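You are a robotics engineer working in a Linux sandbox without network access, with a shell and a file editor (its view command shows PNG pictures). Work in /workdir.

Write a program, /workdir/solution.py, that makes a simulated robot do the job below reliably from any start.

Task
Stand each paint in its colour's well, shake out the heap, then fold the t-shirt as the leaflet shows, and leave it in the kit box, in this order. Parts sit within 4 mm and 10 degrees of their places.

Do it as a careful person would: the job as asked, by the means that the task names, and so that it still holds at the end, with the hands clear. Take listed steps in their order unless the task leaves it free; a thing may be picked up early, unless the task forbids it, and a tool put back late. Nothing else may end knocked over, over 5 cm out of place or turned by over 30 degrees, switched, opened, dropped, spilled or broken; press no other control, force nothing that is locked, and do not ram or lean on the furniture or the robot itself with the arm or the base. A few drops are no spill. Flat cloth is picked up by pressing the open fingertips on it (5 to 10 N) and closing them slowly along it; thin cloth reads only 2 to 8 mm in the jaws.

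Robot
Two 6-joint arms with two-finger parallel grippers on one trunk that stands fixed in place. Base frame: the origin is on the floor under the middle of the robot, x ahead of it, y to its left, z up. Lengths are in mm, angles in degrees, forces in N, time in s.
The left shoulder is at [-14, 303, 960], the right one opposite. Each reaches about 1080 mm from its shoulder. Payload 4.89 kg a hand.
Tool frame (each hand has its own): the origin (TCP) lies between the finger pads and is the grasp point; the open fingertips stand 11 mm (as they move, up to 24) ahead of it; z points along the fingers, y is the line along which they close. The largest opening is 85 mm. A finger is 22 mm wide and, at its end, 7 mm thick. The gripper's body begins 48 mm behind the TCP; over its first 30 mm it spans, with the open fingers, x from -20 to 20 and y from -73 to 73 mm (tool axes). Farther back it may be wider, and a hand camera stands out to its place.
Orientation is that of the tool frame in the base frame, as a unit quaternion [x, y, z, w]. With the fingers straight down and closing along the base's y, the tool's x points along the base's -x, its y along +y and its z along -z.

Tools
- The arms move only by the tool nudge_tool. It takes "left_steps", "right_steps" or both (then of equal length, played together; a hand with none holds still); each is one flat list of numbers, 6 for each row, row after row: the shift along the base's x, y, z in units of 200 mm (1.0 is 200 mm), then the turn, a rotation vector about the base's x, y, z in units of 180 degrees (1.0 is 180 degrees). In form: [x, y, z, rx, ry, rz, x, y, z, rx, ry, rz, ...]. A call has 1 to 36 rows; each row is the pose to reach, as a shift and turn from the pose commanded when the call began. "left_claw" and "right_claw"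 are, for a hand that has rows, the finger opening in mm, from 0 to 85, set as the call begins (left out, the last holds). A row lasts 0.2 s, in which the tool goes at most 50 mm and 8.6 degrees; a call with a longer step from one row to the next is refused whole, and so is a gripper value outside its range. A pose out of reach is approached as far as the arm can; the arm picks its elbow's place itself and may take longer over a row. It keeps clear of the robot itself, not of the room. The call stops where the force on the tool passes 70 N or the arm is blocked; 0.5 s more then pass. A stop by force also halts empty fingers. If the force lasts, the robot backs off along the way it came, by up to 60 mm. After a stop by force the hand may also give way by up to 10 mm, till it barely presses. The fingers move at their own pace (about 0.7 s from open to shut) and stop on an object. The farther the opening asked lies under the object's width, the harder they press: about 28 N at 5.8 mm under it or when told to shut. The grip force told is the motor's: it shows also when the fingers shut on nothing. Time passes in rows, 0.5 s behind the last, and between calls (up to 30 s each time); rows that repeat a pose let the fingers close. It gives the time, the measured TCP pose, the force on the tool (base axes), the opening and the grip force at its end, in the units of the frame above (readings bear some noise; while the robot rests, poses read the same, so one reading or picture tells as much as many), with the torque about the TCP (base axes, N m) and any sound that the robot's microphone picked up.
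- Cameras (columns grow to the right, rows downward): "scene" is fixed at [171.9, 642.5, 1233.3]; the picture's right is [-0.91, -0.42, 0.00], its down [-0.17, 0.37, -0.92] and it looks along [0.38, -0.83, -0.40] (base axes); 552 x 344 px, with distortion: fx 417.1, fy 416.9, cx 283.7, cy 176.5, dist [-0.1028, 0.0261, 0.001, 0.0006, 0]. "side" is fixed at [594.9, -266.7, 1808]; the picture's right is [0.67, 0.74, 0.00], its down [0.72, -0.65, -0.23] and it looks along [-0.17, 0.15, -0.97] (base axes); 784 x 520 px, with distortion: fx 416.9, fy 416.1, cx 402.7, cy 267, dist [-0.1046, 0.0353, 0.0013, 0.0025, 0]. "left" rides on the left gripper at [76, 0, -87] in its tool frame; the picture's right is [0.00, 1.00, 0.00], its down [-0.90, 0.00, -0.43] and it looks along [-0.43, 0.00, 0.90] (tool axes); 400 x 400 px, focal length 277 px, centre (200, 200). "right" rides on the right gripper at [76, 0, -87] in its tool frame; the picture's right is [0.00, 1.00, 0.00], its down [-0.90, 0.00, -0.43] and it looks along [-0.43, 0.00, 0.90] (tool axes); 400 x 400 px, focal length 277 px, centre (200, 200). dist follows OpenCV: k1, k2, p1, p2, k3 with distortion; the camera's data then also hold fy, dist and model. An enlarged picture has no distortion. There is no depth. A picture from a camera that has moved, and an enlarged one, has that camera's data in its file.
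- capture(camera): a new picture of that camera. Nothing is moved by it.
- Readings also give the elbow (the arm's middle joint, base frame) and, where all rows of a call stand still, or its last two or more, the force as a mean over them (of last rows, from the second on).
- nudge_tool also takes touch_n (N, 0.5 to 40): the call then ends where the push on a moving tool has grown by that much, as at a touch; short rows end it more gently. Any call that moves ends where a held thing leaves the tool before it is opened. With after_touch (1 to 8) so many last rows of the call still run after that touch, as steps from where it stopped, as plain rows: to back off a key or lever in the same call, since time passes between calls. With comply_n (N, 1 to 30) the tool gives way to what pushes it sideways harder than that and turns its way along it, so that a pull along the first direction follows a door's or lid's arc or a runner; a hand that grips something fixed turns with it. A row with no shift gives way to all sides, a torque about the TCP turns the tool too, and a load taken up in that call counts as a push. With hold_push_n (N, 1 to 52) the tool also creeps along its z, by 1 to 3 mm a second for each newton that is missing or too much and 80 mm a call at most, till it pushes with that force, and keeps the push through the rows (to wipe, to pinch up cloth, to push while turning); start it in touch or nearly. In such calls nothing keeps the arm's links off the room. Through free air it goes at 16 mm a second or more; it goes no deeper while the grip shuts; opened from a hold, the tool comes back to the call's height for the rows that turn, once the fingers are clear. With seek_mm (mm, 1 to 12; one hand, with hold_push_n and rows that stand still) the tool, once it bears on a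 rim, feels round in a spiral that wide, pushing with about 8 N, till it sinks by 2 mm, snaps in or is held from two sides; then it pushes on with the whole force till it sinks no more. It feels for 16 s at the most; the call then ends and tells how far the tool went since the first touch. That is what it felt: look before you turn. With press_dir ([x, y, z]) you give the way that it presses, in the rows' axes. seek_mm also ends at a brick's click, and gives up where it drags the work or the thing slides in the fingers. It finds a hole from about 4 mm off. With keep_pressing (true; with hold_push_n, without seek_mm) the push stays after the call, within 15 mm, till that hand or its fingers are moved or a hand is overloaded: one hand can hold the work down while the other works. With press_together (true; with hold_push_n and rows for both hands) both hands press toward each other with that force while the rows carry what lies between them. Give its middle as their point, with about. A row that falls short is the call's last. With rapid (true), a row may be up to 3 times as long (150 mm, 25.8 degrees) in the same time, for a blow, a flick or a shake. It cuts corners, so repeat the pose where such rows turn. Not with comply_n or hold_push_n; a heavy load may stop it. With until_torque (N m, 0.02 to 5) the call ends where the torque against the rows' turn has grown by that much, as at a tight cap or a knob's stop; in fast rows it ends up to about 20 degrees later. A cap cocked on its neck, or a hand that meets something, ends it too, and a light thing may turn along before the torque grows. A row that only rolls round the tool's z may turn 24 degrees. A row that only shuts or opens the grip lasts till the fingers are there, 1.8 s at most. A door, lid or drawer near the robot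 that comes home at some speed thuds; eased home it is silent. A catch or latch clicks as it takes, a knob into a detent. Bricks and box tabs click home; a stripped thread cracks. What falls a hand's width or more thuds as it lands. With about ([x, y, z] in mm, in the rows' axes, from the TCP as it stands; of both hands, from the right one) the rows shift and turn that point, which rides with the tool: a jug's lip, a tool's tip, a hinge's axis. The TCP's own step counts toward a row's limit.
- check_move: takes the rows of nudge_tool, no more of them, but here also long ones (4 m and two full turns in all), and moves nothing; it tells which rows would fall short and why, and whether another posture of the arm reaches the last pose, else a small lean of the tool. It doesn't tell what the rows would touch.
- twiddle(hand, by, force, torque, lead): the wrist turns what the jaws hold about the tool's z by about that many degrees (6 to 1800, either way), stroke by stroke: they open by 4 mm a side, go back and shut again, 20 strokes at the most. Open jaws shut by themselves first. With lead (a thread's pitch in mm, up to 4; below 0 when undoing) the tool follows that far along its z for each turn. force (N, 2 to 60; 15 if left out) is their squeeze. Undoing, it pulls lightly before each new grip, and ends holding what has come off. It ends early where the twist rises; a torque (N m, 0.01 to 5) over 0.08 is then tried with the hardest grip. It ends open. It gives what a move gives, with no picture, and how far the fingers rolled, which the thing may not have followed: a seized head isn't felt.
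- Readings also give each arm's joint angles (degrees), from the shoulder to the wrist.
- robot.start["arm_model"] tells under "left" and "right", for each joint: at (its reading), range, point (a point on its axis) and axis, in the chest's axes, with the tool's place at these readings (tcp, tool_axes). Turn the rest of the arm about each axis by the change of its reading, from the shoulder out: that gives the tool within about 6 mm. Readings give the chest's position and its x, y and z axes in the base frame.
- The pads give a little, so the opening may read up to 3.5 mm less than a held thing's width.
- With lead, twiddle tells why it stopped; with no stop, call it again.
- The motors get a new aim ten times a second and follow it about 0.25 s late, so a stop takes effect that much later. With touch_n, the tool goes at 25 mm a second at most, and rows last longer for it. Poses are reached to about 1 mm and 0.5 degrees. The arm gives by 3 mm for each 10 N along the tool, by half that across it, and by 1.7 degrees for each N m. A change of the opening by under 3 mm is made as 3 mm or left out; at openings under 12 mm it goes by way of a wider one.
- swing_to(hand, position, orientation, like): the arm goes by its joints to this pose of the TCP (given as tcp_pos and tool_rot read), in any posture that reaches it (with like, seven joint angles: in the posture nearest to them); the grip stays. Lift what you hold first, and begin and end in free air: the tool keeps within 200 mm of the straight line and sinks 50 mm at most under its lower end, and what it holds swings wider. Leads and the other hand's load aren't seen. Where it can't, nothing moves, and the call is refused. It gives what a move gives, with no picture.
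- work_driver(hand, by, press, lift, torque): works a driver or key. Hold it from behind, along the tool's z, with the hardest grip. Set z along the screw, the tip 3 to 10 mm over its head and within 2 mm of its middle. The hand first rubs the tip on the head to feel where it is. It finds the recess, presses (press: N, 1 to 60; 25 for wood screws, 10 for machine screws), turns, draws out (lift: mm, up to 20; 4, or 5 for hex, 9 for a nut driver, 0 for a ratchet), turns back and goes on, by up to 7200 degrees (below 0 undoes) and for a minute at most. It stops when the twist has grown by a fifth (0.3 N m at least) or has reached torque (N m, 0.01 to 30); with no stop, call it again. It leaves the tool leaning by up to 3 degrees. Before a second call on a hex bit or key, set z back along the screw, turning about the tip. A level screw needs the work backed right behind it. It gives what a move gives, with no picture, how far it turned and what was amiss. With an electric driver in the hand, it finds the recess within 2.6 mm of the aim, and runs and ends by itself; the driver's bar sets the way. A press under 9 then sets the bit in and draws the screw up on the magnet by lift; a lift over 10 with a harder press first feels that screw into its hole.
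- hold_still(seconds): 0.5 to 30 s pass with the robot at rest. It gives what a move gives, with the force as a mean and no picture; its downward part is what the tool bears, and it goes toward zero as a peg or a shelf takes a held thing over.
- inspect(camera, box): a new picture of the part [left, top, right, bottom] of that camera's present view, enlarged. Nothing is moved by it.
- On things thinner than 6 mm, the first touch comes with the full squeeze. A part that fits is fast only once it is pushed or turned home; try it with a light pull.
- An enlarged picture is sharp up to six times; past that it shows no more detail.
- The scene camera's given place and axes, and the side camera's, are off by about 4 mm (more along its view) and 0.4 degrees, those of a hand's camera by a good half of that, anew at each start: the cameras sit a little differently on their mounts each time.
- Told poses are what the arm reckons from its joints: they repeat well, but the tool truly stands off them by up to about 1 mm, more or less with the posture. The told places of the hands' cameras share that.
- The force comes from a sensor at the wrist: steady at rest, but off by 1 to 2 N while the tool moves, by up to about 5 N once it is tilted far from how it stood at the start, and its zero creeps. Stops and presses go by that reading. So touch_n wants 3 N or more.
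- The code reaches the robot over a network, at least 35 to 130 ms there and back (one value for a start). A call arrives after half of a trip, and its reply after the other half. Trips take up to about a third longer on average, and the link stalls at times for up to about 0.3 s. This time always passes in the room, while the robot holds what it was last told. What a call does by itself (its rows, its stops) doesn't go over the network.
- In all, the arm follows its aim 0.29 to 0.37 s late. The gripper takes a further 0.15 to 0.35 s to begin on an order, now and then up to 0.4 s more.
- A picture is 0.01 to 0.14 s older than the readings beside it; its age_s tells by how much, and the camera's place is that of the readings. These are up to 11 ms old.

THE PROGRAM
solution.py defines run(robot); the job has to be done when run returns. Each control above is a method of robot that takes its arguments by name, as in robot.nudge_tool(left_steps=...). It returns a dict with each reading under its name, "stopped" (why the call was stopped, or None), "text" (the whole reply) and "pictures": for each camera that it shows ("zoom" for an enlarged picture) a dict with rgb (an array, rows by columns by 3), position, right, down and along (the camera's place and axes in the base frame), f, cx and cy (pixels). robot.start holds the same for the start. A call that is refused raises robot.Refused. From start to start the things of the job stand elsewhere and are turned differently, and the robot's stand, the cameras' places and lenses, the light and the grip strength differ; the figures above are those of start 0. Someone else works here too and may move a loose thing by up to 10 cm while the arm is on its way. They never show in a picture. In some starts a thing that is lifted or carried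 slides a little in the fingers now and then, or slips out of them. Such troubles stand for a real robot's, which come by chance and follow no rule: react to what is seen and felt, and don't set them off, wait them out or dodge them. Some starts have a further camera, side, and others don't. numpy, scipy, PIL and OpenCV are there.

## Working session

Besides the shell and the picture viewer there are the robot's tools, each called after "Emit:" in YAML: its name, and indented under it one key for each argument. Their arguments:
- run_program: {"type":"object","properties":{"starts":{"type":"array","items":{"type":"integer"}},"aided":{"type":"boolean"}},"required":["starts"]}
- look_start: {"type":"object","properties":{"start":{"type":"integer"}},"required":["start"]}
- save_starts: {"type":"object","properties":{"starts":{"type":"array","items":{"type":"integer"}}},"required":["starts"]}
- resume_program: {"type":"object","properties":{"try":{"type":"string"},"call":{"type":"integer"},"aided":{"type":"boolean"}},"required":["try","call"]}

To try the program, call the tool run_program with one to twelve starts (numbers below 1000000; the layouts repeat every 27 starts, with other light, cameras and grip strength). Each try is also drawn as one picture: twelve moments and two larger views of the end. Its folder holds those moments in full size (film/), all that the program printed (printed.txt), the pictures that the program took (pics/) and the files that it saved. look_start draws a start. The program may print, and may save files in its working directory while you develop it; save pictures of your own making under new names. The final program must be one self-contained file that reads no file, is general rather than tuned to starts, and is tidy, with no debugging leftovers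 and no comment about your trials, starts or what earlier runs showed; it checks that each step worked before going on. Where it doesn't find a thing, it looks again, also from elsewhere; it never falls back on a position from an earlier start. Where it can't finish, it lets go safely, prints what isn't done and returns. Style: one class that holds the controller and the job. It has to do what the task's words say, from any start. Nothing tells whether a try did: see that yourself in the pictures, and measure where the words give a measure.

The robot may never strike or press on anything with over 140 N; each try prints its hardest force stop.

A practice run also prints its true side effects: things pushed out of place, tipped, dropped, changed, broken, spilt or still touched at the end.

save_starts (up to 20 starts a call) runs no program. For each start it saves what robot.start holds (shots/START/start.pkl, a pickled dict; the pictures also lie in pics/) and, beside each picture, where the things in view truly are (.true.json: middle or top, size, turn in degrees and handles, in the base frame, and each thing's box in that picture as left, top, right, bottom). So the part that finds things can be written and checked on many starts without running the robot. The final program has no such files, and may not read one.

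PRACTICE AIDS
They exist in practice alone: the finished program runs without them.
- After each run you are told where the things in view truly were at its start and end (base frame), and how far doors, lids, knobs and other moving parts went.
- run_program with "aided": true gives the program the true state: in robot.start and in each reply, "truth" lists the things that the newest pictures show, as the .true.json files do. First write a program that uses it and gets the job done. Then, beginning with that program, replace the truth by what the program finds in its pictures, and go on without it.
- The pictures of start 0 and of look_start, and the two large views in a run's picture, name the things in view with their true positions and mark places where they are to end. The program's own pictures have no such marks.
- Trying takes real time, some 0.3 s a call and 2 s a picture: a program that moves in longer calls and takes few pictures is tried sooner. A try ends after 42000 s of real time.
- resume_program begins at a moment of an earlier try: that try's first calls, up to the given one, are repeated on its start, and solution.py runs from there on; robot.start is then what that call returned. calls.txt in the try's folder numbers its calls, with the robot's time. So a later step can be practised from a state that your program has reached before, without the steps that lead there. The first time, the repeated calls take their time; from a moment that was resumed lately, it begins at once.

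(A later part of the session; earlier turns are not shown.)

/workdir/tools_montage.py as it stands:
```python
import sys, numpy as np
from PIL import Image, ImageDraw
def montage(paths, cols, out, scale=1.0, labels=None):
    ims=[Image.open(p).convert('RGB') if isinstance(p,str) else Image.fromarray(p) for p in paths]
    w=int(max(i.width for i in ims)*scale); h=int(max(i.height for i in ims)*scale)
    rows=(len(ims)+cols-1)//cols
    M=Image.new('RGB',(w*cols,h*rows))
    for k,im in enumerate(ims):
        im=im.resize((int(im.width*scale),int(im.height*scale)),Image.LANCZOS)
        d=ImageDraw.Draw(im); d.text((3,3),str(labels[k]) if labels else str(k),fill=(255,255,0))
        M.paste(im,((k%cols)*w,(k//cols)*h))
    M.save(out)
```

```bash
cd /workdir && cat src/c_control.py src/d_box.py
```

```text
class Job:
    """The two arms' controller, and the job that is done with it."""

    def __init__(self, robot):
        self.robot = robot
        self.state = robot.start
        self.box = self.white = self.room = self.spot = self.hub = self.park = None
        self.bias = {}
        self.t0 = time.time()  #dev
        self.truth = {t['name']: t for t in robot.start.get('truth', [])}  #dev
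        self.file = open('log.txt', 'w')  #dev

#dev{
    def note(self, *a):
        print(*a, file=self.file, flush=True)

    def log(self, s):
        st = self.state
        self.note(f"[{st['t']:.1f}s real {time.time()-self.t0:.0f}] {s} " + ' '.join(f"{h[0].upper()}{self.at(h).round().astype(int).tolist()} o{st[h+'_opening']} F{st[h+'_force']}" for h in SIDE))
        if hasattr(self.robot, 'tag'): self.robot.tag = s

    def shirt(self):
        t = self.truth.get('yellow t-shirt')
        if t: self.note('    shirt', np.int32(t['own_corners']).tolist(), t['neck'], t['lies_open'], t['top_z'])
        return t

#dev}
    # The controller

    def call(self, name, **args):
        reply = getattr(self.robot, name)(**args)
        if "left_tcp_pos" in reply:
            self.state = reply
        if reply.get('truth'): self.truth.update({t['name']: t for t in reply['truth']})  #dev
        if reply.get('stopped'): self.note('  stopped:', reply['stopped'][:110])  #dev
        return reply

    def at(self, hand):
        frame = Rotation.from_quat(self.state[hand + "_tool_rot"]).as_matrix()
        lean = np.degrees(np.arccos(np.clip(-frame[2, 2], -1, 1))) * unit(frame[:2, 2])
        ahead = Rotation.from_rotvec([-lean[1], lean[0], 0], degrees=True).apply(-frame[:, 0])
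        joints = self.state[hand + "_joint angles"]
        near = SIDE[hand] * (joints[6] - joints[0])
        return vec(*self.state[hand + "_tcp_pos"], near + wrap(bearing(ahead) - near), *lean)

    def force(self, hand):
        return vec(*self.state[hand + "_force"])

    def opening(self, hand):
        return self.state[hand + "_opening"]

    def play(self, paths, claws=None, **options):
        """Runs through lists of poses, one for each hand; tells whether it came to their ends."""
        origins = {hand: self.at(hand) for hand in paths}
        for first in range(0, len(next(iter(paths.values()))), 36):
            args = dict(options)
            for hand, path in paths.items():
                origin, rows = path[first - 1] if first else origins[hand], np.array(path[first:first + 36])
                turns = Rotation.from_matrix(axes(rows) @ axes(origin).T).as_rotvec() / np.pi
                args[hand + "_steps"] = np.c_[(rows - origin)[:, :3] / 200, turns].ravel().tolist()
                if claws and hand in claws:
                    args[hand + "_claw"] = float(claws[hand])
            if self.call("nudge_tool", **args)["stopped"]:
                return False
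        for h in paths:  #dev
            if np.abs(self.at(h) - paths[h][-1]).max() > 6: self.note('  SHORT', h, (self.at(h) - paths[h][-1]).round())  #dev
        return all(abs(self.at(hand) - path[-1]).max() < 12 for hand, path in paths.items())

    def move(self, goals, step=45, claws=None, wait=0, rest=0, **options):
        """Takes each hand through its goal poses, at step mm a row, with still rows before and after."""
        goals = {hand: goal if isinstance(goal, list) else [goal] for hand, goal in goals.items()}
        paths = {hand: [self.at(hand)] * (wait + 1) for hand in goals}
        turn = 8.2 * max(1, step / 45)
        for k in range(max(map(len, goals.values()))):
            legs = {hand: goal[min(k, len(goal) - 1)] - paths[hand][-1] for hand, goal in goals.items()}
            rows = int(0.999 + max(max(norm(d[:3]) / step, (abs(d[3]) + norm(d[4:])) / turn) for d in legs.values()))
            for hand, leg in legs.items():
                paths[hand] += list(paths[hand][-1] + np.outer(np.linspace(0, 1, rows + 1)[1:], leg))
        if step > 48:
            options["rapid"] = True
        return self.play({hand: path[1:] + path[-1:] * max(rest, len(path) < 2) for hand, path in paths.items()}, claws, **options)

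    def go(self, goals, **options):
        if not self.move(goals, **options):
            raise Miss("an arm did not get where it was sent")

    def grip(self, claws, rows=1, **options):
        for hand, opening in claws.items():
            options.update({hand + "_claw": float(opening), hand + "_steps": [0.0] * 6 * rows})
        self.call("nudge_tool", **options)

    def release(self, hands, width, rise=60):
        self.move({hand: self.at(hand) + rise * RISE for hand in hands}, claws=dict.fromkeys(hands, width), wait=4, step=30)

    def snap(self, camera):
        return self.call("capture", camera=camera)["pictures"][camera]

    def reach(self, goals, width, work=()):
        """Takes open hands to these poses, above all on the table and clear of each other; an idle hand makes room."""
        start = {hand: self.at(hand) + excess(LID + 60, self.at(hand)[2]) * RISE for hand in SIDE}
        ends = dict(goals)
        for hand in goals:
            if OTHER[hand] not in goals:
                poses = [*np.linspace(start[hand], goals[hand], 6), *work]
                idle = start[OTHER[hand]]
                in_way = idle[2] < TABLE + 300 or leeway(OTHER[hand], idle, poses) < APART + 15
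                ends[OTHER[hand]] = aside(OTHER[hand], poses) if in_way else idle
        stops = {hand: [(start[hand] + ends[hand]) / 2, ends[hand], start[hand], aside(hand, ends[OTHER[hand]])]
                 for hand in SIDE}
        ways = ({hand: [start[hand], stop, ends[hand]] for hand, stop in zip(SIDE, pair)}
                for pair in itertools.product(*stops.values()))
        paths = min(ways, key=lambda way: effort(way) + sum(norm(np.diff(path, axis=0)).sum() for path in way.values()) / 100)
        self.go(paths, claws=dict.fromkeys(goals, width), step=FAST, rest=1)

    def plan(self, pinches, tracks, width, twist=0, hands=None):
        """The easiest paths on which a hand each takes a pinch (x, y, yaw) along a track."""
        plans = []
        for order in [hands] if hands else itertools.permutations(SIDE, len(pinches)):
            for spins in itertools.product((0, 180), repeat=len(pinches)):
                starts = easiest({hand: on_table(pinch[:2], natural(hand, pinch, pinch[2] + spin), width, twist)
                                  for hand, pinch, spin in zip(order, pinches, spins)})
                paths = route(starts, dict(zip(order, tracks)), twist)
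                cost = effort(paths)
                for hand, path in paths.items():
                    _, roll, balls = arm(hand, path)
                    low = balls[(balls[..., 2] < TABLE + 160) & (balls[..., 0] > 560) & (balls[..., 1] > 0)]
                    cost += norm(np.array(path)[:, 4:]).mean() / 2 + norm(path[0][4:]) / 2 + abs(roll).max() / 24
                    cost += excess(low[:, 3] + 15, lookup(self.room, low[:, :2])).max() if len(low) else 0
                plans.append((cost, paths))
        return min(plans, key=lambda option: option[0])[1]

    def look(self, hand, q, width=85):
        self.reach({hand: q}, width)
        return self.snap(hand)

    # The box and the paints

    def survey(self):
        """Finds the box from above, and shares out the free part of the table."""
        for shift in ((0, 0), (110, -130), (0, 180)):
            self.reach({hand: over(vec(370, 180 + 240 * side) + shift, TABLE + 720, 0, -8) for hand, side in SIDE.items()}, 85)
            views = [self.snap(hand) for hand in ("right", "left")]
            found = [box for box in map(find_box, views) if box is not None]
            if found:
                break
        else:
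            raise Miss("the kit box is not to be seen")
        self.box = found[0]
        free = (abs(local(self.box, MAP)) - BOX).max(-1) < 22
        for view in views:
            free |= green(sample(view, MAP, TABLE))
        self.room = depth_in(cv2.morphologyEx(np.uint8(free), cv2.MORPH_CLOSE, disc(9)) > 0)
        self.spot, self.hub, self.park = lay_out(self.room)
        self.log(f'survey {self.box.round(1)} spot {self.spot} hub {self.hub} park {self.park}')  #dev

    def see_box(self, hand):
        """Looks at the box from close above, and follows it if it has been moved."""
        for height in (410, 410, 700, 410, 700, 410):
            yaw = natural(hand, self.box, self.box[2], 180)
            view = self.look(hand, over(put(self.box, (0, -25)), TABLE + height, yaw))
            last, box = self.box, find_box(view)
            if box is not None:
                self.box, self.white = box, white_of(view, box)
                if height < 500 and norm((box - last)[:2]) < 25:
                    return view
        raise Miss("the kit box is not to be seen")

    def pinpoint(self, hand, colour, xy, z, radius, reach, yaw):
        """The middle of a lid or a well's ring, as seen from right above it."""
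        for _ in range(3):
            view = self.look(hand, over(xy, z + 190, yaw, 0), 44)
            middle = find_circle(view, white_of(view, self.box), colour, xy, z, radius, reach)
            if middle is None:
                break
            if norm(middle - xy) < 12:
                return middle - put(vec(0, 0, yaw), self.bias.get(hand, (0, 0)))
            xy = middle
        raise Miss(f"the {colour} paint or its well is not where it was")

    def calibrate(self, hand, colour, xy):
        """Finds how the camera sits on its mount, by looking at one lid from two opposite sides."""
        yaw = natural(hand, xy, outward(hand, xy) + 105 * SIDE[hand])
        first, second = (self.pinpoint(hand, colour, xy, LID, 15, 25, turn) for turn in (yaw, yaw - 180 * SIDE[hand]))
        if norm(first - second) > 18:
            raise Miss("the paint moved while it was looked at")
        self.bias[hand] = local(vec(0, 0, yaw), (first - second) / 2)
        self.log(f'bias {self.bias[hand].round(2)}')  #dev

    def loose_paints(self, view, wells):
        """Where each paint is that does not stand in its well; None where it is not seen."""
        xy = put(self.box, grid(-BOX - 110, BOX + 110, 1))
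        image, inside = sample(view, xy, LID), (abs(local(self.box, xy)) < BOX).all(-1)
        eye = np.array(view["position"])
        below = eye[:2] + (xy - eye[:2]) * (eye[2] - BAR) / (eye[2] - LID)
        places = {}
        for colour, well in wells.items():
            well, mask = put(self.box, well), coloured(image, self.white, colour)
            lid = norm(xy - well) < 10.5
            if mask[lid].mean() < 0.9 or np.ptp(np.percentile((image[lid] / self.white).max(1), (4, 96))) > 0.2:
                mask &= norm(below - well) > 22
                score, middle = peak((share(mask, 25) - 0.7 * share(mask, 61)) * (0.5 + 0.5 * inside), xy)
                places[colour] = middle if score > 0.25 else None
        return places

    def stand_paints(self):
        spots = put(self.box, [*WELLS[::5], *rectangle(vec(70, 90))])
        work = {side: [q for xy in spots for yaw in [natural(side, xy, self.box[2], 180)]
                       for q in (pose(xy, LID, yaw), over(xy, LID + 190, yaw, 0))] for side in SIDE}
        hand = min(SIDE, key=lambda side: strain(side, work[side], aside(OTHER[side], work[side])).max())
        self.reach({OTHER[hand]: aside(OTHER[hand], work[hand]), hand: self.at(hand)}, 85)
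        wells, misses = None, 0
        while misses < 10:
            try:
                view = self.see_box(hand)
                if wells is None:
                    wells = dict(zip(PAINTS, WELLS[well_shares(view, self.box, self.white).argmax(0)]))
                loose = self.loose_paints(view, wells)
                self.log(f'box {self.box.round(1)} loose ' + str({k: v if v is None else local(self.box, v).round().tolist() for k, v in loose.items()}))  #dev
                if not loose:
                    return
                seen = {colour: xy for colour, xy in loose.items() if xy is not None}
                if not seen:
                    raise Miss(f"the {' and the '.join(loose)} paint is not to be seen")
                colour = max(seen, key=lambda name: local(self.box, seen[name])[1])
                if hand not in self.bias:
                    self.calibrate(hand, colour, seen[colour])
                self.stand_paint(hand, colour, seen.pop(colour), wells[colour], list(seen.values()))
                misses += 0.3
            except Miss as miss:
                misses, reason = misses + 1, miss
                self.log(f'MISS {miss}')  #dev
                self.let_go()
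        raise Miss(reason)

    def stand_paint(self, hand, colour, lid, well, others):
        yaw = natural(hand, (lid + put(self.box, well)) / 2, self.box[2], 180)
        well = self.pinpoint(hand, colour, put(self.box, well), BAR, 19.5, 9, yaw)
        lid = self.pinpoint(hand, colour, lid, LID, 15, 30, yaw)
        seat = LID + 11
        self.go({hand: [pose(lid, seat + 60, yaw), pose(lid, seat + 22, yaw)]}, step=25, rest=1)
        self.go({hand: pose(lid, seat, yaw)}, touch_n=6)
        self.grip({hand: 24})
        self.log(f'gripped {colour} {lid.round(1)} {self.truth.get(colour + " fabric paint", {}).get("centre")}')  #dev
        if abs(self.opening(hand) - 30) > 2.5:
            raise Miss(f"the {colour} paint is not between the fingers")
        before = well - 45 * heading(self.box[2] + 90)
        crowded = any(norm(np.linspace(lid, before, 30) - other).min() < 44 for other in others)
        z = seat + (52 if crowded or (abs(local(self.box, lid)) > BOX).any() else 26)
        if self.move({hand: [pose(xy, z, yaw) for xy in (lid, before, well)]}, step=25, rest=1) and self.opening(hand) > 27:
            self.move({hand: pose(well, seat + 20, yaw)}, step=15, rest=1)
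            self.log(f'above {well.round(1)} {self.at(hand).round(1)}')  #dev
            self.move({hand: pose(well, seat - 0.5, yaw)}, touch_n=4)
            self.log(f'down {self.at(hand).round(1)}')  #dev
            if self.at(hand)[2] > seat + 10:
                self.grip({hand: 24}, 2, hold_push_n=7, seek_mm=4)
                self.log(f'SEEK {self.at(hand).round(1)} {self.state["text"][:300]}')  #dev
        if self.opening(hand) < 27:
            raise Miss(f"the {colour} paint slipped out of the fingers")
        if self.at(hand)[2] > seat + 8:
            self.move({hand: [pose(xy, z + 10, yaw) for xy in (well, before, lid)]}, step=25)
            self.move({hand: pose(lid, seat - 5, yaw)}, touch_n=4)
            raise Miss(f"the {colour} paint does not go into its well")
        self.release([hand], 40)

    def slide_box(self, goal):
        """Takes the box by the bar that has the wells, and slides it to a place; it is turned at the hub."""
        for _ in range(8):
            self.see_box("left")
            start, end = self.box, vec(*goal[:2], self.box[2] + wrap(goal[2] - self.box[2]))
            self.log(f'box at {start.round()} goal {end.round()}')  #dev
            if norm((end - start)[:2]) < 12 and abs(end - start)[2] < 5:
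                return
            keys = [start, end]
            if abs(end - start)[2] > 20:
                keys[1:1] = vec(*self.hub, start[2]), vec(*self.hub, end[2])
            places = np.vstack([start] + [np.linspace(a, b, 2 + int(max(norm((b - a)[:2]) / 30, abs(b - a)[2] / 6)))[1:]
                                          for a, b in zip(keys, keys[1:])])
            options = []
            for x, spin in itertools.product((-20.5, 20.5), (0, 180)):
                yaw = natural("left", put(start, (x, 141.5)), start[2] + spin) - start[2]
                path = np.array([pose(put(place, (x, 141.5)), BAR + 10, place[2] + yaw) for place in places])
                easy = np.cumprod(strain("left", path) < 15).sum()
                options.append((easy - abs(arm("left", path)[1]).max() / 300, path[:easy]))
            path = max(options, key=lambda option: option[0])[1]
            if len(path) < 2:
                break
            self.reach({"left": path[0] + 75 * RISE}, 76, path)
            self.go({"left": path[0] + 30 * RISE}, step=20)
            if self.move({"left": path[0]}, touch_n=8):
                self.grip({"left": 40})
                self.log('bar')  #dev
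                if 46 < self.opening("left") < 60:
                    self.move({"left": list(path[1:])}, step=48)
                    self.box = places[len(path) - 1]
                self.log(f'slid to {self.box.round()}')  #dev
            self.release(["left"], 72, 80)
        raise Miss("the kit box does not slide")

    def let_go(self):
        """Opens the hands that are down at the table, and lifts them."""
        for hand in SIDE:
            if self.at(hand)[2] < LID + 80:
                self.release([hand], min(self.opening(hand) + 14, 85))
```

```bash
cd /workdir && cat src/e_cloth.py src/x_cloth.py
```

```text
    # The t-shirt

    def see_cloth(self):
        """A picture of the shirt from above, and the shirt on the map."""
        middle = put(self.spot, (190, 0))
        for hand, xy in (("left", middle), ("right", vec(660, -150)), ("left", middle + (0, 350)), ("right", middle)):
            view = self.look(hand, vantage(hand, xy, 620))
            cloth = find_cloth(view)
            if cloth is not None and MAP[cloth].mean(0)[0] > 720:
                view = self.look("right", vantage("right", MAP[cloth].mean(0) - (30, 50), 400))
                cloth = find_cloth(view)
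            if cloth is not None:
                self.log('seen'); self.shirt()  #dev
                if self.zooms: self.call('inspect', camera=hand, box=[50, 0, 350, 300])  #dev
                return view, cloth
        raise Miss("the t-shirt is not to be seen")

    def holders(self):
        return [hand for hand in self.pinching if self.opening(hand) > 1]

    def pinch(self, paths, width, thickness=1):
        """Presses the open fingertips on the cloth at the paths' starts, closes them and begins to lift."""
        poses = {hand: path[0] for hand, path in paths.items()}
        self.reach({hand: q + 70 * RISE for hand, q in poses.items()}, width, [q for path in paths.values() for q in path])
        zero = {hand: self.force(hand)[2] for hand in poses}
        for press in (7.5, 10):
            self.go({hand: [q + (thickness + 5) * RISE, q + thickness * RISE] for hand, q in poses.items()}, step=20)
            for _ in range(4):
                extra = {hand: self.force(hand)[2] - zero[hand] - press for hand in poses}
                self.log('pressed ' + str(np.round([*extra.values()], 1) + press))  #dev
                if all(abs(value) < 2.5 for value in extra.values()):
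                    break
                self.go({hand: self.at(hand) + np.clip(extra[hand] / 3, -2.5, 3) * RISE for hand in poses})
            self.pinching = list(paths)
            rises = [*drawn_in(width) * vec(0.1, 0.4, 0.8, 1, 1.1, 1.2), 8]
            self.play({hand: [self.at(hand) + rise * RISE for rise in rises] for hand in poses}, dict.fromkeys(poses, 0))
            self.log('pinched')  #dev
            poses = {hand: q for hand, q in poses.items() if self.opening(hand) < 1.5}
            if not poses:
                return
            width += 12
            self.grip(dict.fromkeys(poses, width), 4)
        raise Miss("the fingers do not get hold of the t-shirt")

    def carry(self, paths, **options):
        if not self.move({hand: path[1:] for hand, path in paths.items()}, **options) or self.holders() != self.pinching:
            raise Miss("the t-shirt slipped or caught")

    def follow(self, tracks, **options):
        self.carry(route({hand: self.at(hand) for hand in tracks}, tracks, 15), **options)

    def put_down(self, width=28):
        self.log('laid')  #dev
        hands, self.pinching = self.pinching, []
        self.ends = [tip_of(self.at(hand))[:2] for hand in hands]
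        self.release(hands, width)

    def shake(self, way):
        now = {hand: self.at(hand) for hand in self.pinching}
        self.play({hand: [q + k * vec(*way, 0, 0, 0) for k in (1, 0, 1, 0, 1, 0, 0)] for hand, q in now.items()}, rapid=True)
        self.log('shaken'); self.peek()  #dev

    def trail_track(self, hand, tip, yaw):
        """The track on which one hand lifts the shirt, and then draws it out across the table."""
        far, near = put(self.spot, [(330, -225 * SIDE[hand]), (60, 235 * SIDE[hand])])
        back = tip[:2] - (excess(tip[0], 600) / 2, excess(tip[0], 720) / 4)
        turn = wrap(natural(hand, far, yaw) - yaw)
        heights = np.maximum(tip[2] - TABLE, (230, 540))
        lift = [(*(tip[:2] + back) / 2, heights[0], 0), (*back, heights[1], 0), (far[0], back[1], 620, 0), (*far, 640, turn)]
        return lift + [(*far + f * (near - far), height, turn) for f, height in ((0, 570), (0.45, 290), (0.9, 45), (1, 12))]

    def trail(self, paths):
        self.carry({hand: path[:5] for hand, path in paths.items()})
        self.shake((0, 0, -70))
        self.carry({hand: path[4:] for hand, path in paths.items()})
        self.put_down()

    def lift_one(self, tip, inward, hand):
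        pinch = vec(*tip + 24 * inward, bearing(inward))
        paths = self.plan([pinch], [self.trail_track(hand, vec(*pinch[:2], TABLE), outward(hand, tip))], 36, 45, [hand])
        self.pinch(paths, 36)
        self.trail(paths)

    def abreast(self, v, height, span):
        return {hand: (*put(self.spot, (v, side * span / 2)), height, 0) for hand, side in SIDE.items()}

    def span(self):
        return norm(tip_of(self.at("left")) - tip_of(self.at("right")))

    def lay(self, start, end, depth, span, step=38):
        """Lowers the hanging shirt while the hands draw it from start to end, so that it lies stretched behind them."""
        way = np.sign(end - start)
        keys = [(start, depth + 30), ((start + end) / 2 - way * 25, depth / 2 + 15), (end - way * 55, 35), (end, 10)]
        rows = [self.abreast(v, height, span) for v, height in keys]
        self.follow({hand: [rows[0][hand]] for hand in SIDE}, rest=2)
        self.peek()  #dev
        self.follow({hand: [row[hand] for row in rows[1:]] for hand in SIDE}, step=step)
        self.put_down()

    def lift_two(self, tips):
        """Takes the shirt by two corners, pulls it taut, shakes it and lays it down toward the robot."""
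        tips = sorted(tips, key=lambda tip: -tip[0][1])
        pinches = [vec(*tip + 24 * inward, bearing(inward)) for tip, inward in tips]
        span = min(norm((pinches[0] - pinches[1])[:2]) - 10, 440)
        tracks = []
        for (hand, row), pinch in zip(self.abreast(250, 440, span).items(), pinches):
            turn = np.clip(wrap(-90 * SIDE[hand] - pinch[2]), -70, 70)
            tracks.append([(*pinch[:2] + f * (row[:2] - pinch[:2]), height, f * turn) for f, height in ((0.2, 130), (0.6, 300), (1, 440))])
        paths = self.plan(pinches, tracks, 34, 30, list(SIDE))
        self.pinch(paths, 34)
        self.carry(paths)
        pull = vec(*heading(self.spot[2] + 90) * (530 - span) / 2, 0, 0, 0, 0)
        self.move({hand: self.at(hand) + side * pull for hand, side in SIDE.items()}, step=3, touch_n=4)
        span = self.span() - 14
        self.log(f'taut {span:.0f}')  #dev
        self.follow({hand: [row] for hand, row in self.abreast(250, 440, span).items()})
        self.shake((-70, 0, 25))
        self.lay(410, 10, 350, span)

    def lift_hem(self, cloth, shirt):
        """Takes the shirt by the hem's corners, shakes it and lays it down collar first."""
        V = self.v  #dev
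        pinches = [vec(*put(shirt, (LENGTH - 13, side * (BODY - 20))), shirt[2] + 90) for side in SIDE.values()]
        span = 2 * (BODY - 20) - 2
        tracks = [[(*pinch[:2] + f * (row[:2] - pinch[:2]), height, -f * wrap(shirt[2] - self.spot[2])) for f, height in ((0.3, 130), (0.7, 320), (1, 520))]
                  for pinch, row in zip(pinches, self.abreast(130, 520, span).values())]
        paths = self.plan(pinches, tracks, 32)
        self.pinch(paths, 32)
        self.carry(paths)
        self.shake(V['shake'])
        self.lay(V['start'], LENGTH - 16, 440, span, V['speed'])

    def spread(self):
        """Shakes the shirt out until it lies flat and face down; gives it on the map, with its place."""
        for _ in range(14):
            self.budget()  #dev
            try:
                view, cloth = self.see_cloth()
                shirt, ends, self.ends = find_hem(cloth), self.ends, []
                self.note('  hem', shirt, find_hem.seen, 'print', print_area(view, cloth), 'area', 4 * cloth.sum())  #dev
                if shirt is not None and abs(wrap(shirt[2] - self.spot[2])) < 50:
                    cuffs = [find_cuff(cloth, shirt, side) for side in SIDE.values()]
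                    top = edge_of(cloth, shirt, 0, -1, (-120, 120))
                    self.note('  top', top, 'cuffs', cuffs)  #dev
                    hems = self.v['hems'] = self.v.get('hems', 0)  #dev
                    if top < 45 and print_area(view, cloth) > 2500:
                        self.lift_one(*find_tip(cloth, lambda p: -p[:, 1]), "left")
                    elif hems < 3 and (top > 35 or hems < 2 and any(cuff is None for cuff in cuffs)):
                        if hems: self.v.update(start=self.v['start2'], start2=self.v['start'], speed=38 if self.v['speed'] != 38 else 80)  #dev
                        self.v['hems'] += 1  #dev
                        self.lift_hem(cloth, shirt)
                    else:
                        return cloth, shirt
                    continue
                middle = MAP[cloth].mean(0)
                if middle[0] > 720:
                    self.lift_one(*find_tip(cloth, lambda p: -0.15 * p[:, 1]), "right")
                    continue
                first = find_tip(cloth, lambda p: np.mean([norm(p - end) for end in ends or [middle]], 0))
                second = find_tip(cloth, lambda p: norm(p - first[0]))
                if norm(first[0] - second[0]) > 330:
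                    self.lift_two([first, second])
                else:
                    self.lift_one(*first, "left" if first[0][1] > self.spot[1] + 150 else "right")
            except Miss as miss:
                self.log(f'MISS {miss}')  #dev
                self.recover()
        raise Miss("the t-shirt does not spread out")

    def recover(self):
        """Lays down the shirt, if a hand still has it, and frees the hands."""
        holders = self.holders()
        try:
            if holders and self.at(holders[0])[2] > TABLE + 120:
                hand, idle, q = holders[0], OTHER[holders[0]], self.at(holders[0])
                paths = route({hand: q}, {hand: self.trail_track(hand, tip_of(q), q[3])}, 30)
                self.pinching = [hand]
                self.move({idle: aside(idle, paths[hand])}, claws={idle: 40}, wait=3)
                self.trail(paths)
        except Miss:
            pass
        self.pinching = []
        self.grip(dict.fromkeys(SIDE, 40), 3)
        self.let_go()

    def fold_over(self, shirt, starts, ends, yaw, width, thickness, drop, height):
        """Pinches the shirt at two points of its frame and lays them over at two others."""
        starts, ends = put(shirt, starts), put(shirt, ends)
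        paths = self.plan([vec(*start, shirt[2] + yaw) for start in starts], [arch(a, b, drop, height) for a, b in zip(starts, ends)], width)
        self.note('  plan', round(effort(paths)), {h: (p[0].round(), p[-1].round()) for h, p in paths.items()})  #dev
        self.pinch(paths, width, thickness)
        self.carry(paths, step=30)
        self.peek()  #dev
        self.put_down(self.v['open'])
        return self.see_cloth()[1]

    def fold(self, cloth, shirt):
        """Folds the sleeves and sides in and the hem up; gives the folded shirt's place and length."""
        V = self.v  #dev
        half = FOLDED[1] / 2
        for side in (1, -1):
            cuff = find_cuff(cloth, shirt, side)
            if cuff is None: cuff = vec(60, side * (BODY - 15))  #dev
            hem = vec(edge_of(cloth, shirt, 0, 1, side * 110 + vec(-30, 30)), edge_of(cloth, shirt, 1, side, (350, 410)))
            starts = np.array([cuff, hem - (V['inset'][0], side * V['inset'][1])])
            ends = starts * (1, -1) + (0, 2 * side * (half - V['over']))
            ends[0, 0] = np.clip(ends[0, 0], 80, 130)
            self.note('  side', side, starts.round().tolist(), ends.round().tolist())  #dev
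            cloth = self.fold_over(shirt, starts, ends, V['yaw'], 30, 1, 10 - 3 * side, V['arch'])
            near, far = (edge_of(cloth, shirt, 1, side, (v - 40, v + 40)) for v in (90, 360))
            self.note('  edge', near, far)  #dev
            if side > 0:
                shirt = vec(*put(shirt, (0, near - (far - near) / 3 - half)), shirt[2] + bearing(vec(270, far - near)))
        middle = np.mean([edge_of(cloth, shirt, 1, side, (50, 400)) for side in (1, -1)])
        shirt = vec(*put(shirt, (edge_of(cloth, shirt, 0, -1, (-90, 90)), middle)), shirt[2])
        length = edge_of(cloth, shirt, 0, 1, (-80, 80))
        self.note('  strip', shirt.round(), length)  #dev
        starts, ends = ([(v, 62), (v, -62)] for v in (length - 14, 14 + V['short']))
        cloth = self.fold_over(shirt, starts, ends, 90, 36, 2, 18, V['arch2'])
        middle = np.mean([edge_of(cloth, shirt, 1, side, (30, 190)) for side in (1, -1)])
        shirt = vec(*put(shirt, (edge_of(cloth, shirt, 0, -1, (-90, 90)), middle)), shirt[2])
        size = edge_of(cloth, shirt, 0, 1, (-80, 80)), 2 * edge_of(cloth, shirt, 1, 1, (30, 190))
        self.note('  packet', shirt.round(), size, cv2.minAreaRect(np.float32(outline(cloth))))  #dev
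        return shirt, size[0]

    def turn_into_box(self, shirt, length):
        """Takes the folded shirt by its open end, and lays it in the box on its other side."""
        V = self.v  #dev
        self.slide_box(vec(self.park[0], shirt[1] + 255, self.park[2]))
        inside = vec(*put(self.box, (0, -28)), self.box[2] + 90)
        turn = wrap(inside[2] - shirt[2])
        pinches, tracks = [], []
        way, v0 = (1, 16) if V['flip'] == 'A' else (-1, length - 16)  #dev
        for u in (60, -60):
            pinches.append(vec(*put(shirt, (v0, u)), shirt[2] + 90))
            lift = [(*put(shirt, (v0 + way * v, u)), height, 0) for v, height in ((40, 80), (130, 190), (150, 300))]
            lower = [(*put(inside, (way * v, u)), height, turn) for v, height in
                     ((-length / 2 - 8, 300), (-length / 2 - 8, length + 10), (-15, length / 2 + 10), (length / 2 - 45, 48), (length / 2 - 16, 24))]
            tracks.append(lift + lower)
        paths = self.plan(pinches, tracks, 44)
        self.note('  plan', round(effort(paths)), {h: (p[0].round(), p[-1].round()) for h, p in paths.items()})  #dev
        self.pinch(paths, 44, 4)
        self.carry({hand: path[:5] for hand, path in paths.items()}, step=35, rest=2)
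        self.log('over box'); self.peek()  #dev
        self.carry({hand: path[4:] for hand, path in paths.items()}, step=25)
        self.put_down(36)
        view = self.see_box("left")
        self.note('  in box', find_packet(view, self.box)); self.note(self.truth.get('yellow t-shirt'))  #dev

    zooms = True
    pinching, ends = [], []

    def peek(self):
        for cam in ('scene', 'side'):
            if cam in self.robot.start['pictures']: self.snap(cam)
        self.shirt()

    def budget(self):
        if time.time() - self.t0 > self.limit: raise TimeoutError

    def work(self):
        find_hem.seen = 0
        self.limit = 4200
        b = vec(*self.truth['kit box']['centre'][:2]); k = int(norm(BOXES - b).argmin())
        self.v = dict(BASE); self.v.update(VAR.get(k, {})); self.note('variant', k, self.v)
        self.survey()
        self.stand_paints()
        self.log('PAINTS DONE')
        home = self.box
        self.slide_box(self.park)
        self.log(f'PARKED {self.box.round(1)}')
        try:
            shirt, length = self.fold(*self.spread())
            self.turn_into_box(shirt, length)
        except Miss as miss:
            self.log(f'MISS {miss}'); self.recover(); return
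        self.slide_box(home)
        self.log(f'HOME {self.box.round(1)} {home.round(1)}')
        self.reach({hand: aside(hand, self.at(OTHER[hand])) for hand in SIDE}, 85)


BOXES = np.array([(421,-195),(463,46),(521,36),(600,-18),(452,8),(471,-42),(454,-55),(353,42),(429,59),(476,-43),(384,23),(414,91),(359,-24),(469,41),(543,123),(490,-27),(480,78),(543,24),(461,93),(468,44),(499,-127),(448,16),(586,103),(550,143),(437,66),(543,78),(484,-39)])
BASE = dict(shake=(-60, 0, 25), start=-55, start2=-100, speed=38, yaw=0, inset=(20, 13), over=0, arch=0.35, arch2=0.35, open=28, short=4, flip='A')
VAR = {0: {}, 2: dict(yaw=90, inset=(13, 16), flip='B'), 3: dict(start=-90, start2=-30, arch=0.28, arch2=0.28), 6: dict(speed=90, arch=0.42, arch2=0.42, flip='B'),
       7: dict(start=-25, yaw=90, inset=(13, 16), open=40), 8: dict(shake=(0, 0, 50), open=40, flip='B'), 12: dict(start=-25, speed=70, open=18),
       14: dict(start=-90, speed=70, yaw=90, inset=(13, 16), arch=0.42), 18: dict(shake=(0, 0, 50), speed=25, arch2=0.28, flip='B'), 19: dict(over=5),
       10: dict(speed=120, yaw=90, inset=(13, 16), arch=0.28), 23: dict(start=-110, start2=-25, over=5, flip='B')}


def run(robot):
    job = Job(robot)
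    try:
        job.work()
    except Exception:
        import traceback; job.note(traceback.format_exc()); print('EXC')
```

```bash
cd /workdir && cat src/b_vision.py
```

```text
def project(view, points):
    d = np.asarray(points, np.float32) - np.float32(view["position"])
    depth = d @ np.float32(view["along"])
    uv = np.stack([d @ np.float32(view[axis]) for axis in ("right", "down")], -1) / np.maximum(depth, 1)[..., None]
    uv = uv * view["f"] + (view["cx"], view["cy"])
    uv[depth <= 1] = -1e4
    return np.float32(uv.clip(-1e4, 1e4))


def sample(view, xy, z, image=None):
    """What the picture shows at these points of a level plane."""
    uv = project(view, np.concatenate([xy, np.full_like(xy[..., :1], z)], -1)) - 0.5
    return cv2.remap(view["rgb"] if image is None else image, uv[..., 0], uv[..., 1], cv2.INTER_LINEAR)


def chroma(image):
    image = cv2.GaussianBlur(image.astype(np.float32), (0, 0), 1)
    return image / (image.sum(-1, keepdims=True) + 12)


def green(image):
    c = chroma(image)
    return c[..., 1] - c[..., 0] > 0.05


def yellow(image):
    c = chroma(image)
    return (c[..., 0] - c[..., 2] > 0.2) & (c[..., 1] - c[..., 2] > 0.12)


def coloured(image, white, colour):
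    """Where the image has this colour, given how the box's white looks in it."""
    hue, saturation, value = cv2.split(cv2.cvtColor(np.float32(image / white), cv2.COLOR_RGB2HSV))
    label = abs(wrap(hue[..., None] - vec(*HUES.values()))).argmin(-1)
    label[(saturation < 0.26) | (value < 0.22)] = COLOURS.index("black")
    label[(saturation < 0.26) & (value > 0.54) | (value == 0)] = COLOURS.index("pale")
    return label == COLOURS.index(colour)


def disc(size):
    return cv2.getStructuringElement(cv2.MORPH_ELLIPSE, (size, size))


def share(mask, size):
    """The part of a disc round each cell that the mask fills."""
    return cv2.filter2D(np.float32(mask), -1, disc(size) / disc(size).sum(), borderType=cv2.BORDER_CONSTANT)


def peak(score, xy):
    index = np.unravel_index(score.argmax(), score.shape)
    return score[index], np.float64(xy[index])


def find_circle(view, white, colour, xy, z, radius, reach):
    """The middle of a lid or ring of this colour near xy, or None."""
    patch = xy + grid((-reach - 25,) * 2, (reach + 25,) * 2, 0.25)
    image = sample(view, patch, z)
    likeness = np.clip(2 - 3.2 * (image / white).max(-1), 0, 1) if colour == "black" else coloured(image, white, colour)
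    out = norm(grid((-25, -25), (25, 25), 0.25)) - radius
    kernel = -out * np.exp(-out**2 / 4) / (out + radius + 1)
    response = cv2.filter2D(np.float32(likeness), -1, kernel / kernel[out < 0].sum())
    score, middle = peak(response * (norm(patch - xy) <= reach), patch)
    if hasattr(find_circle, 'seen'): find_circle.seen = score  #dev
    return middle if score > 0.4 else None


def white_of(view, box):
    pixels = sample(view, put(box, grid(-BOX + 8, BOX - 8, 4)), RIM).reshape(-1, 3)
    pixels = pixels[pixels.min(1) > 70]
    return np.percentile(pixels if len(pixels) else view["rgb"].reshape(-1, 3), 65, axis=0)


def well_shares(view, box, white):
    """How much of each paint's colour each well shows."""
    patches = [sample(view, put(box, well + grid((-14, -14), (14, 14), 2)), BAR) for well in WELLS]
    return np.array([[coloured(patch, white, colour).mean() for colour in PAINTS] for patch in patches])


def fit_box(view, guess, level):
    """The place near a guess where the box's outline lies on the picture's edges."""
    edge = along(rectangle(BOX), 4)
    normals = np.sign(edge) * (abs(edge) >= BOX - 1e-6)
    solid = cv2.GaussianBlur(np.float32(~green(view["rgb"])), (0, 0), 3)
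    light = np.minimum(view["rgb"][..., 0], np.float32(1.5 * level))

    def mismatch(fit, image, reach):
        inner, outer = (put(fit, edge * (1 + fit[3] / 170) + way * reach * normals)[None] for way in (-1, 1))
        return (sample(view, outer, RIM, image) - sample(view, inner, RIM, image)).mean()

    fit = vec(*guess, 0)
    for image, reach in ((solid, 10), (light, 3), (light, 1)):
        simplex = np.vstack([fit, fit + reach * np.diag((1, 1, 0.4, 0.3 * (image is light)))])
        options = {"initial_simplex": simplex, "xatol": 0.05}
        fit = minimize(mismatch, fit, (image, reach), "Nelder-Mead", options=options).x
    return fit[:3]


def find_box(view):
    """The box's place, with the wells toward its y, or None."""
    xy = MAP[::3, ::3]
    image = sample(view, xy, RIM)
    table = green(image)
    if table.sum() < 500:
        return None
    level = np.median(image[table][:, 1])
    pale = np.float32(np.clip(image[..., 0] / level - 0.6, 0, 1) * ~table)
    window, scores = grid((-240, -240), (240, 240), 6), []
    for yaw in range(0, 180, 3):
        out = (abs(local(vec(0, 0, yaw), window)) - BOX).max(-1)
        inner, outer = (out < 0) & (out > -24), (out > 4) & (out < 24)
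        template = np.float32(inner / inner.sum() - outer / outer.sum())
        scores.append(cv2.filter2D(pale, -1, template, borderType=cv2.BORDER_CONSTANT))
    places, score = np.dstack([xy, 3 * np.argmax(scores, 0)]), np.max(scores, 0)
    fits = []
    for _ in range(4):
        guess = peak(score, places)[1]
        score[norm(xy - guess[:2]) < 22] = 0
        box = fit_box(view, guess, level)
        for place in (box, box - (0, 0, 180)):
            shares = well_shares(view, place, white_of(view, box))
            if len(set(shares.argmax(1)[shares.max(1) > 0.45])) >= 5:
                fits.append((shares.max(1).sum(), *place))
    return vec(*max(fits)[1:]) if fits else None


def lookup(field, xy):
    """A map's values at these points."""
    cell = np.float32((np.reshape(xy, (1, -1, 2)) - MAP[0, 0]) / 2).reshape(-1, 1, 2)
    parts = [cv2.remap(field, part[..., 1], part[..., 0], cv2.INTER_LINEAR, borderMode=cv2.BORDER_REPLICATE)
             for part in np.array_split(cell, len(cell) // 30000 + 1)]
    return np.concatenate(parts).reshape(np.shape(xy)[:-1])


def depth_in(mask):
    """How far each point of the map is inside the mask; below zero outside."""
    inside, outside = (cv2.distanceTransform(np.uint8(part), cv2.DIST_L2, 5) for part in (mask, ~mask))
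    return 2 * (inside - outside) - np.float32(2 * mask - 1)


def lay_out(room):
    """Places for the flat shirt, for turning the box and for the box to wait, given the distance to obstacles."""
    spots, choices = grid((200, -160), (320, 200), 10), []
    needed = np.vstack([along(SHIRT, 30), (LENGTH - 20, BODY + 45), (LENGTH + 25, BODY + 45)])
    for yaw in (0, -5, -10, -15, -20):
        clear = np.minimum(lookup(room, spots[:, :, None] + put(vec(0, 0, yaw), needed)), 25)
        front = np.minimum(lookup(room, spots), 60)
        merit = clear.min(-1) + clear.mean(-1) + 0.2 * front - 0.03 * spots[..., 0] - 0.08 * abs(spots[..., 1] + 30) + yaw / 2
        choices.append((merit.max(), *peak(merit, spots)[1], yaw))
    spot = vec(*max(choices)[1:])
    lanes = grid((400, -100), (520, spot[1] + 560), 10)
    lane = lanes[np.minimum(lookup(room, lanes[:, 20:]).min(1), 230).argmax(), :17]
    hub = peak(np.minimum(lookup(room, lane), 230) - 0.05 * abs(lane[:, 1]), lane)[1]
    return spot, hub, vec(hub[0], spot[1] + 450, -90)


def contours(mask):
    return cv2.findContours(np.uint8(mask), cv2.RETR_EXTERNAL, cv2.CHAIN_APPROX_NONE)[0]


def filled(contour):
    return cv2.fillPoly(np.zeros(MAP.shape[:2], np.uint8), [contour], 1) > 0


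def outline(mask):
    cells = max(contours(mask), key=len)[:, 0]
    return np.float64(MAP[cells[:, 1], cells[:, 0]])


def find_cloth(view, z=TABLE + 4):
    """The shirt on the map: the largest yellow patch that has the table round it, or None."""
    image = sample(view, MAP, z)
    table = green(image)
    top = cv2.findNonZero(cv2.erode(np.uint8(table), disc(5)))
    if top is None:
        return None
    cloth = cv2.morphologyEx(np.uint8(yellow(image) & filled(cv2.convexHull(top))), cv2.MORPH_CLOSE, disc(5))
    patches = [filled(contour) for contour in contours(cloth) if cv2.contourArea(contour) > 1500]
    patches = [patch for patch in patches if table[cv2.dilate(np.uint8(patch), disc(11)) > patch].mean() > 0.2]
    return max(patches, key=np.sum, default=None)


def print_area(view, cloth):
    """How much of the print shows, in square mm."""
    plain = yellow(sample(view, MAP, TABLE + 4))
    return 4 * (~plain & (depth_in(cloth) > 8)).sum()


def find_tip(cloth, merit):
    """The sharp point of the outline that has most merit, and the way into the cloth from it."""
    points = outline(cloth)
    tip = points[(merit(points) - 150 * lookup(share(cloth, 31), points)).argmax()]
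    return tip, unit(MAP[cloth & (norm(MAP - tip) < 45)].mean(0) - tip)


def find_hem(cloth):
    """The shirt's place, if its hem and both sides lie straight, or None."""
    depth = depth_in(cloth)
    edge = along(np.array([(LENGTH - 160, BODY), (LENGTH, BODY), (LENGTH, -BODY), (LENGTH - 160, -BODY)]), 8)
    edge = edge[(edge[:, 0] > LENGTH - 160)]
    corners = cv2.approxPolyDP(np.float32(outline(cloth)), 8, True)[:, 0]
    fits = []
    for a, b in itertools.permutations(np.float64(corners), 2):
        yaw = bearing(a - b) - 90
        place = vec(*(a + b) / 2 - LENGTH * heading(yaw), yaw)
        if abs(norm(a - b) - 2 * BODY) < 60 and lookup(depth, put(place, (LENGTH - 80, 0))) > 50:
            fit = least_squares(lambda change: lookup(depth, put(place + change - 1, edge)), np.ones(3), diff_step=0.3, loss="soft_l1", f_scale=3)
            fits.append((abs(fit.fun).mean(), *place + fit.x - 1))
    if hasattr(find_hem, 'seen'): find_hem.seen = sorted(round(f[0], 1) for f in fits)  #dev
    return vec(*min(fits)[1:]) if fits and min(fits)[0] < 3.8 else None




def edge_of(cloth, shirt, axis, way, band):
    """How far the cloth reaches one way along an axis of the shirt, within a band across that axis."""
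    points = local(shirt, outline(cloth))
    points = points[(points[:, 1 - axis] > band[0]) & (points[:, 1 - axis] < band[1]), axis]
    if not len(points):
        raise Miss("the t-shirt is not where it was")
    return np.median(points[way * points > (way * points).max() - 14]) + way


def find_cuff(cloth, shirt, side):
    """Where to pinch the sleeve of this side, in the shirt's frame, or None if it does not lie out."""
    points = local(shirt, MAP[depth_in(cloth) > 20])
    points = points[(side * points[:, 1] > BODY + 5) & (points[:, 0] < 240)]
    if len(points) < 20:
        return None
    reach = norm(points - (70, side * 110))
    return points[reach > reach.max() - 8].mean(0)


def find_packet(view, box):
    """The corners of the cloth that lies in or on the box, in the box's frame, or None."""
    xy = grid(-BOX - 60, BOX + 60, 2)
    cloth = yellow(sample(view, put(box, xy), FLOOR + 12)) & (abs(xy - (0, 150)) > (BOX[0], 32)).any(-1)
    patches = [contour for contour in contours(cloth) if cv2.contourArea(contour) > 1500]
    if not patches:
        return None
    cells = max(patches, key=cv2.contourArea)[:, 0]
    return cv2.boxPoints(cv2.minAreaRect(xy[cells[:, 1], cells[:, 0]]))
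```

```bash
cd /workdir && ls runs | tail -30 && ls runs/009_start77 runs/009_start77/pics | head -120 && cat mz.py mend.py lg2.py build.py dry.sh
```

```text
007_start20
007_start23
007_start3
007_start6
007_start7
007_start8
008_start27
008_start29
008_start30
008_start34
008_start35
008_start37
008_start38
008_start41
008_start44
008_start46
008_start47
008_start50
009_start54
009_start56
009_start57
009_start60
009_start61
009_start62
009_start64
009_start66
009_start68
009_start72
009_start73
009_start77
runs/009_start77:
calls.txt
film
film.png
log.txt
pics
printed.txt
solution.py

runs/009_start77/pics:
000_left.json
000_left.png
000_right.json
000_right.png
000_scene.json
000_scene.png
000_side.json
000_side.png
002_right.json
002_right.png
003_left.json
003_left.png
007_left.json
007_left.png
009_left.json
009_left.png
012_left.json
012_left.png
014_left.json
014_left.png
016_left.json
016_left.png
028_left.json
028_left.png
031_left.json
031_left.png
033_left.json
033_left.png
045_left.json
045_left.png
047_left.json
047_left.png
049_left.json
049_left.png
061_left.json
061_left.png
063_left.json
063_left.png
066_left.json
066_left.png
077_left.json
077_left.png
080_left.json
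080_left.png
082_left.json
082_left.png
094_left.json
094_left.png
096_left.json
096_left.png
098_left.json
098_left.png
111_left.json
111_left.png
113_left.json
113_left.png
123_left.json
123_left.png
126_left.json
126_left.png
128_right.json
128_right.png
129_zoom.json
129_zoom.png
137_scene.json
137_scene.png
138_side.json
138_side.png
142_left.json
142_left.png
143_zoom.json
143_zoom.png
155_scene.json
155_scene.png
156_side.json
156_side.png
158_scene.json
158_scene.png
159_side.json
159_side.png
163_left.json
163_left.png
164_zoom.json
164_zoom.png
174_scene.json
174_scene.png
175_side.json
175_side.png
177_scene.json
177_scene.png
178_side.json
178_side.png
182_left.json
182_left.png
183_zoom.json
183_zoom.png
191_scene.json
191_scene.png
192_side.json
192_side.png
194_scene.json
194_scene.png
195_side.json
195_side.png
199_left.json
199_left.png
200_zoom.json
200_zoom.png
208_scene.json
208_scene.png
import glob,sys
from tools_montage import montage
import numpy as np
b=sys.argv[1]; starts=sys.argv[2].split(','); n=int(sys.argv[3]); sc=float(sys.argv[4]); first=int(sys.argv[5]) if len(sys.argv)>5 else 0
ps=[];ls=[]
for s in starts:
    z=sorted(glob.glob(f'runs/{b}_start{s}/pics/*zoom.png'))[first:][:n]
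    for k in range(n):
        if k<len(z): ps.append(z[k]); ls.append(s+' '+z[k].split('/')[-1][:3])
        else: ps.append(np.zeros((10,10,3),np.uint8)); ls.append('')
montage(ps,n,'view/m.png',scale=sc,labels=ls)
import glob,sys,re
from solution import *
from geo import loadpic
from tools_montage import montage
b=sys.argv[1]; ims=[];L=[]
for d in sorted(glob.glob(f'runs/{b}_*'),key=lambda d:int(d.split('start')[1])):
    fs=[f for f in sorted(glob.glob(d+'/pics/*_left.png'))][-1]; v=loadpic(fs); box=find_box(v)
    if box is None: continue
    g=grid((-200,-170),(200,170),1)[::-1,:,::-1]; im=sample(v,put(box,g),FLOOR+12); p=find_packet(v,box)
    if p is None: continue
    im=np.ascontiguousarray(im); cv2.polylines(im,[np.int32(np.c_[p[:,0]+170,200-p[:,1]])],True,(255,0,0),1)
    ims.append(im); L.append(d.split('start')[1]+' %.0f x %.0f'%tuple(sorted([norm(p[0]-p[1]),norm(p[1]-p[2])])))
montage(ims,5,'view/m.png',1,L)
import sys,re
a,b=sys.argv[1:3]
for d in sys.argv[3:]:
    print('==',d); on=a=='-'; last=None
    for l in open(f'runs/{d}/log.txt'):
        l=l.rstrip()
        if not on and a in l: on=True
        if not on: continue
        l=re.sub(r'np\.float\d+','',l); l=re.sub(r'(\d+\.\d)\d+',r'\1',l); l=re.sub(r' +',' ',l).replace('array','')
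        if 'shirt [' in l:
            l=l.replace(', ',',').replace('.0,',',').replace('.0]',']').replace(' shirt',' S')
            if l==last: continue
            last=l
        else:
            l=re.sub(r' F\[[^\]]*\]','',l).replace(', ',',').replace(' real ','/')
            if any(w in l for w in('pressed','seen','shaken','box at','slid','taut')): l=l.split(' L[')[0]
        print(l[:150])
        if b!='-' and b in l: break
import sys,re
def build(parts,final=False,out='solution.py'):
    s=''.join(open(f'src/{p}.py').read() for p in parts)
    if final:
        s=re.sub(r'#dev\{.*?#dev\}\n','',s,flags=re.S); s=''.join(l for l in s.splitlines(True) if not l.rstrip().endswith('#dev'))
    open(out,'w').write(s)
if __name__=='__main__':
    a=[x for x in sys.argv[1:] if x!='final']
    build(['a_geometry','b_vision','c_control','d_box']+a,'final' in sys.argv)
#!/bin/bash
# dry run on two cores: dry.sh "0 1 2" "3 4 5"
cd /workdir; python fake3.py $1 > f1.txt 2>&1 &
mkdir -p /tmp/w2; cd /tmp/w2; ln -sf /workdir/shots /workdir/layouts.pkl .; python /workdir/fake3.py $2 > /workdir/f2.txt 2>&1
wait; cat /workdir/f1.txt /workdir/f2.txt | cut -c1-330
```

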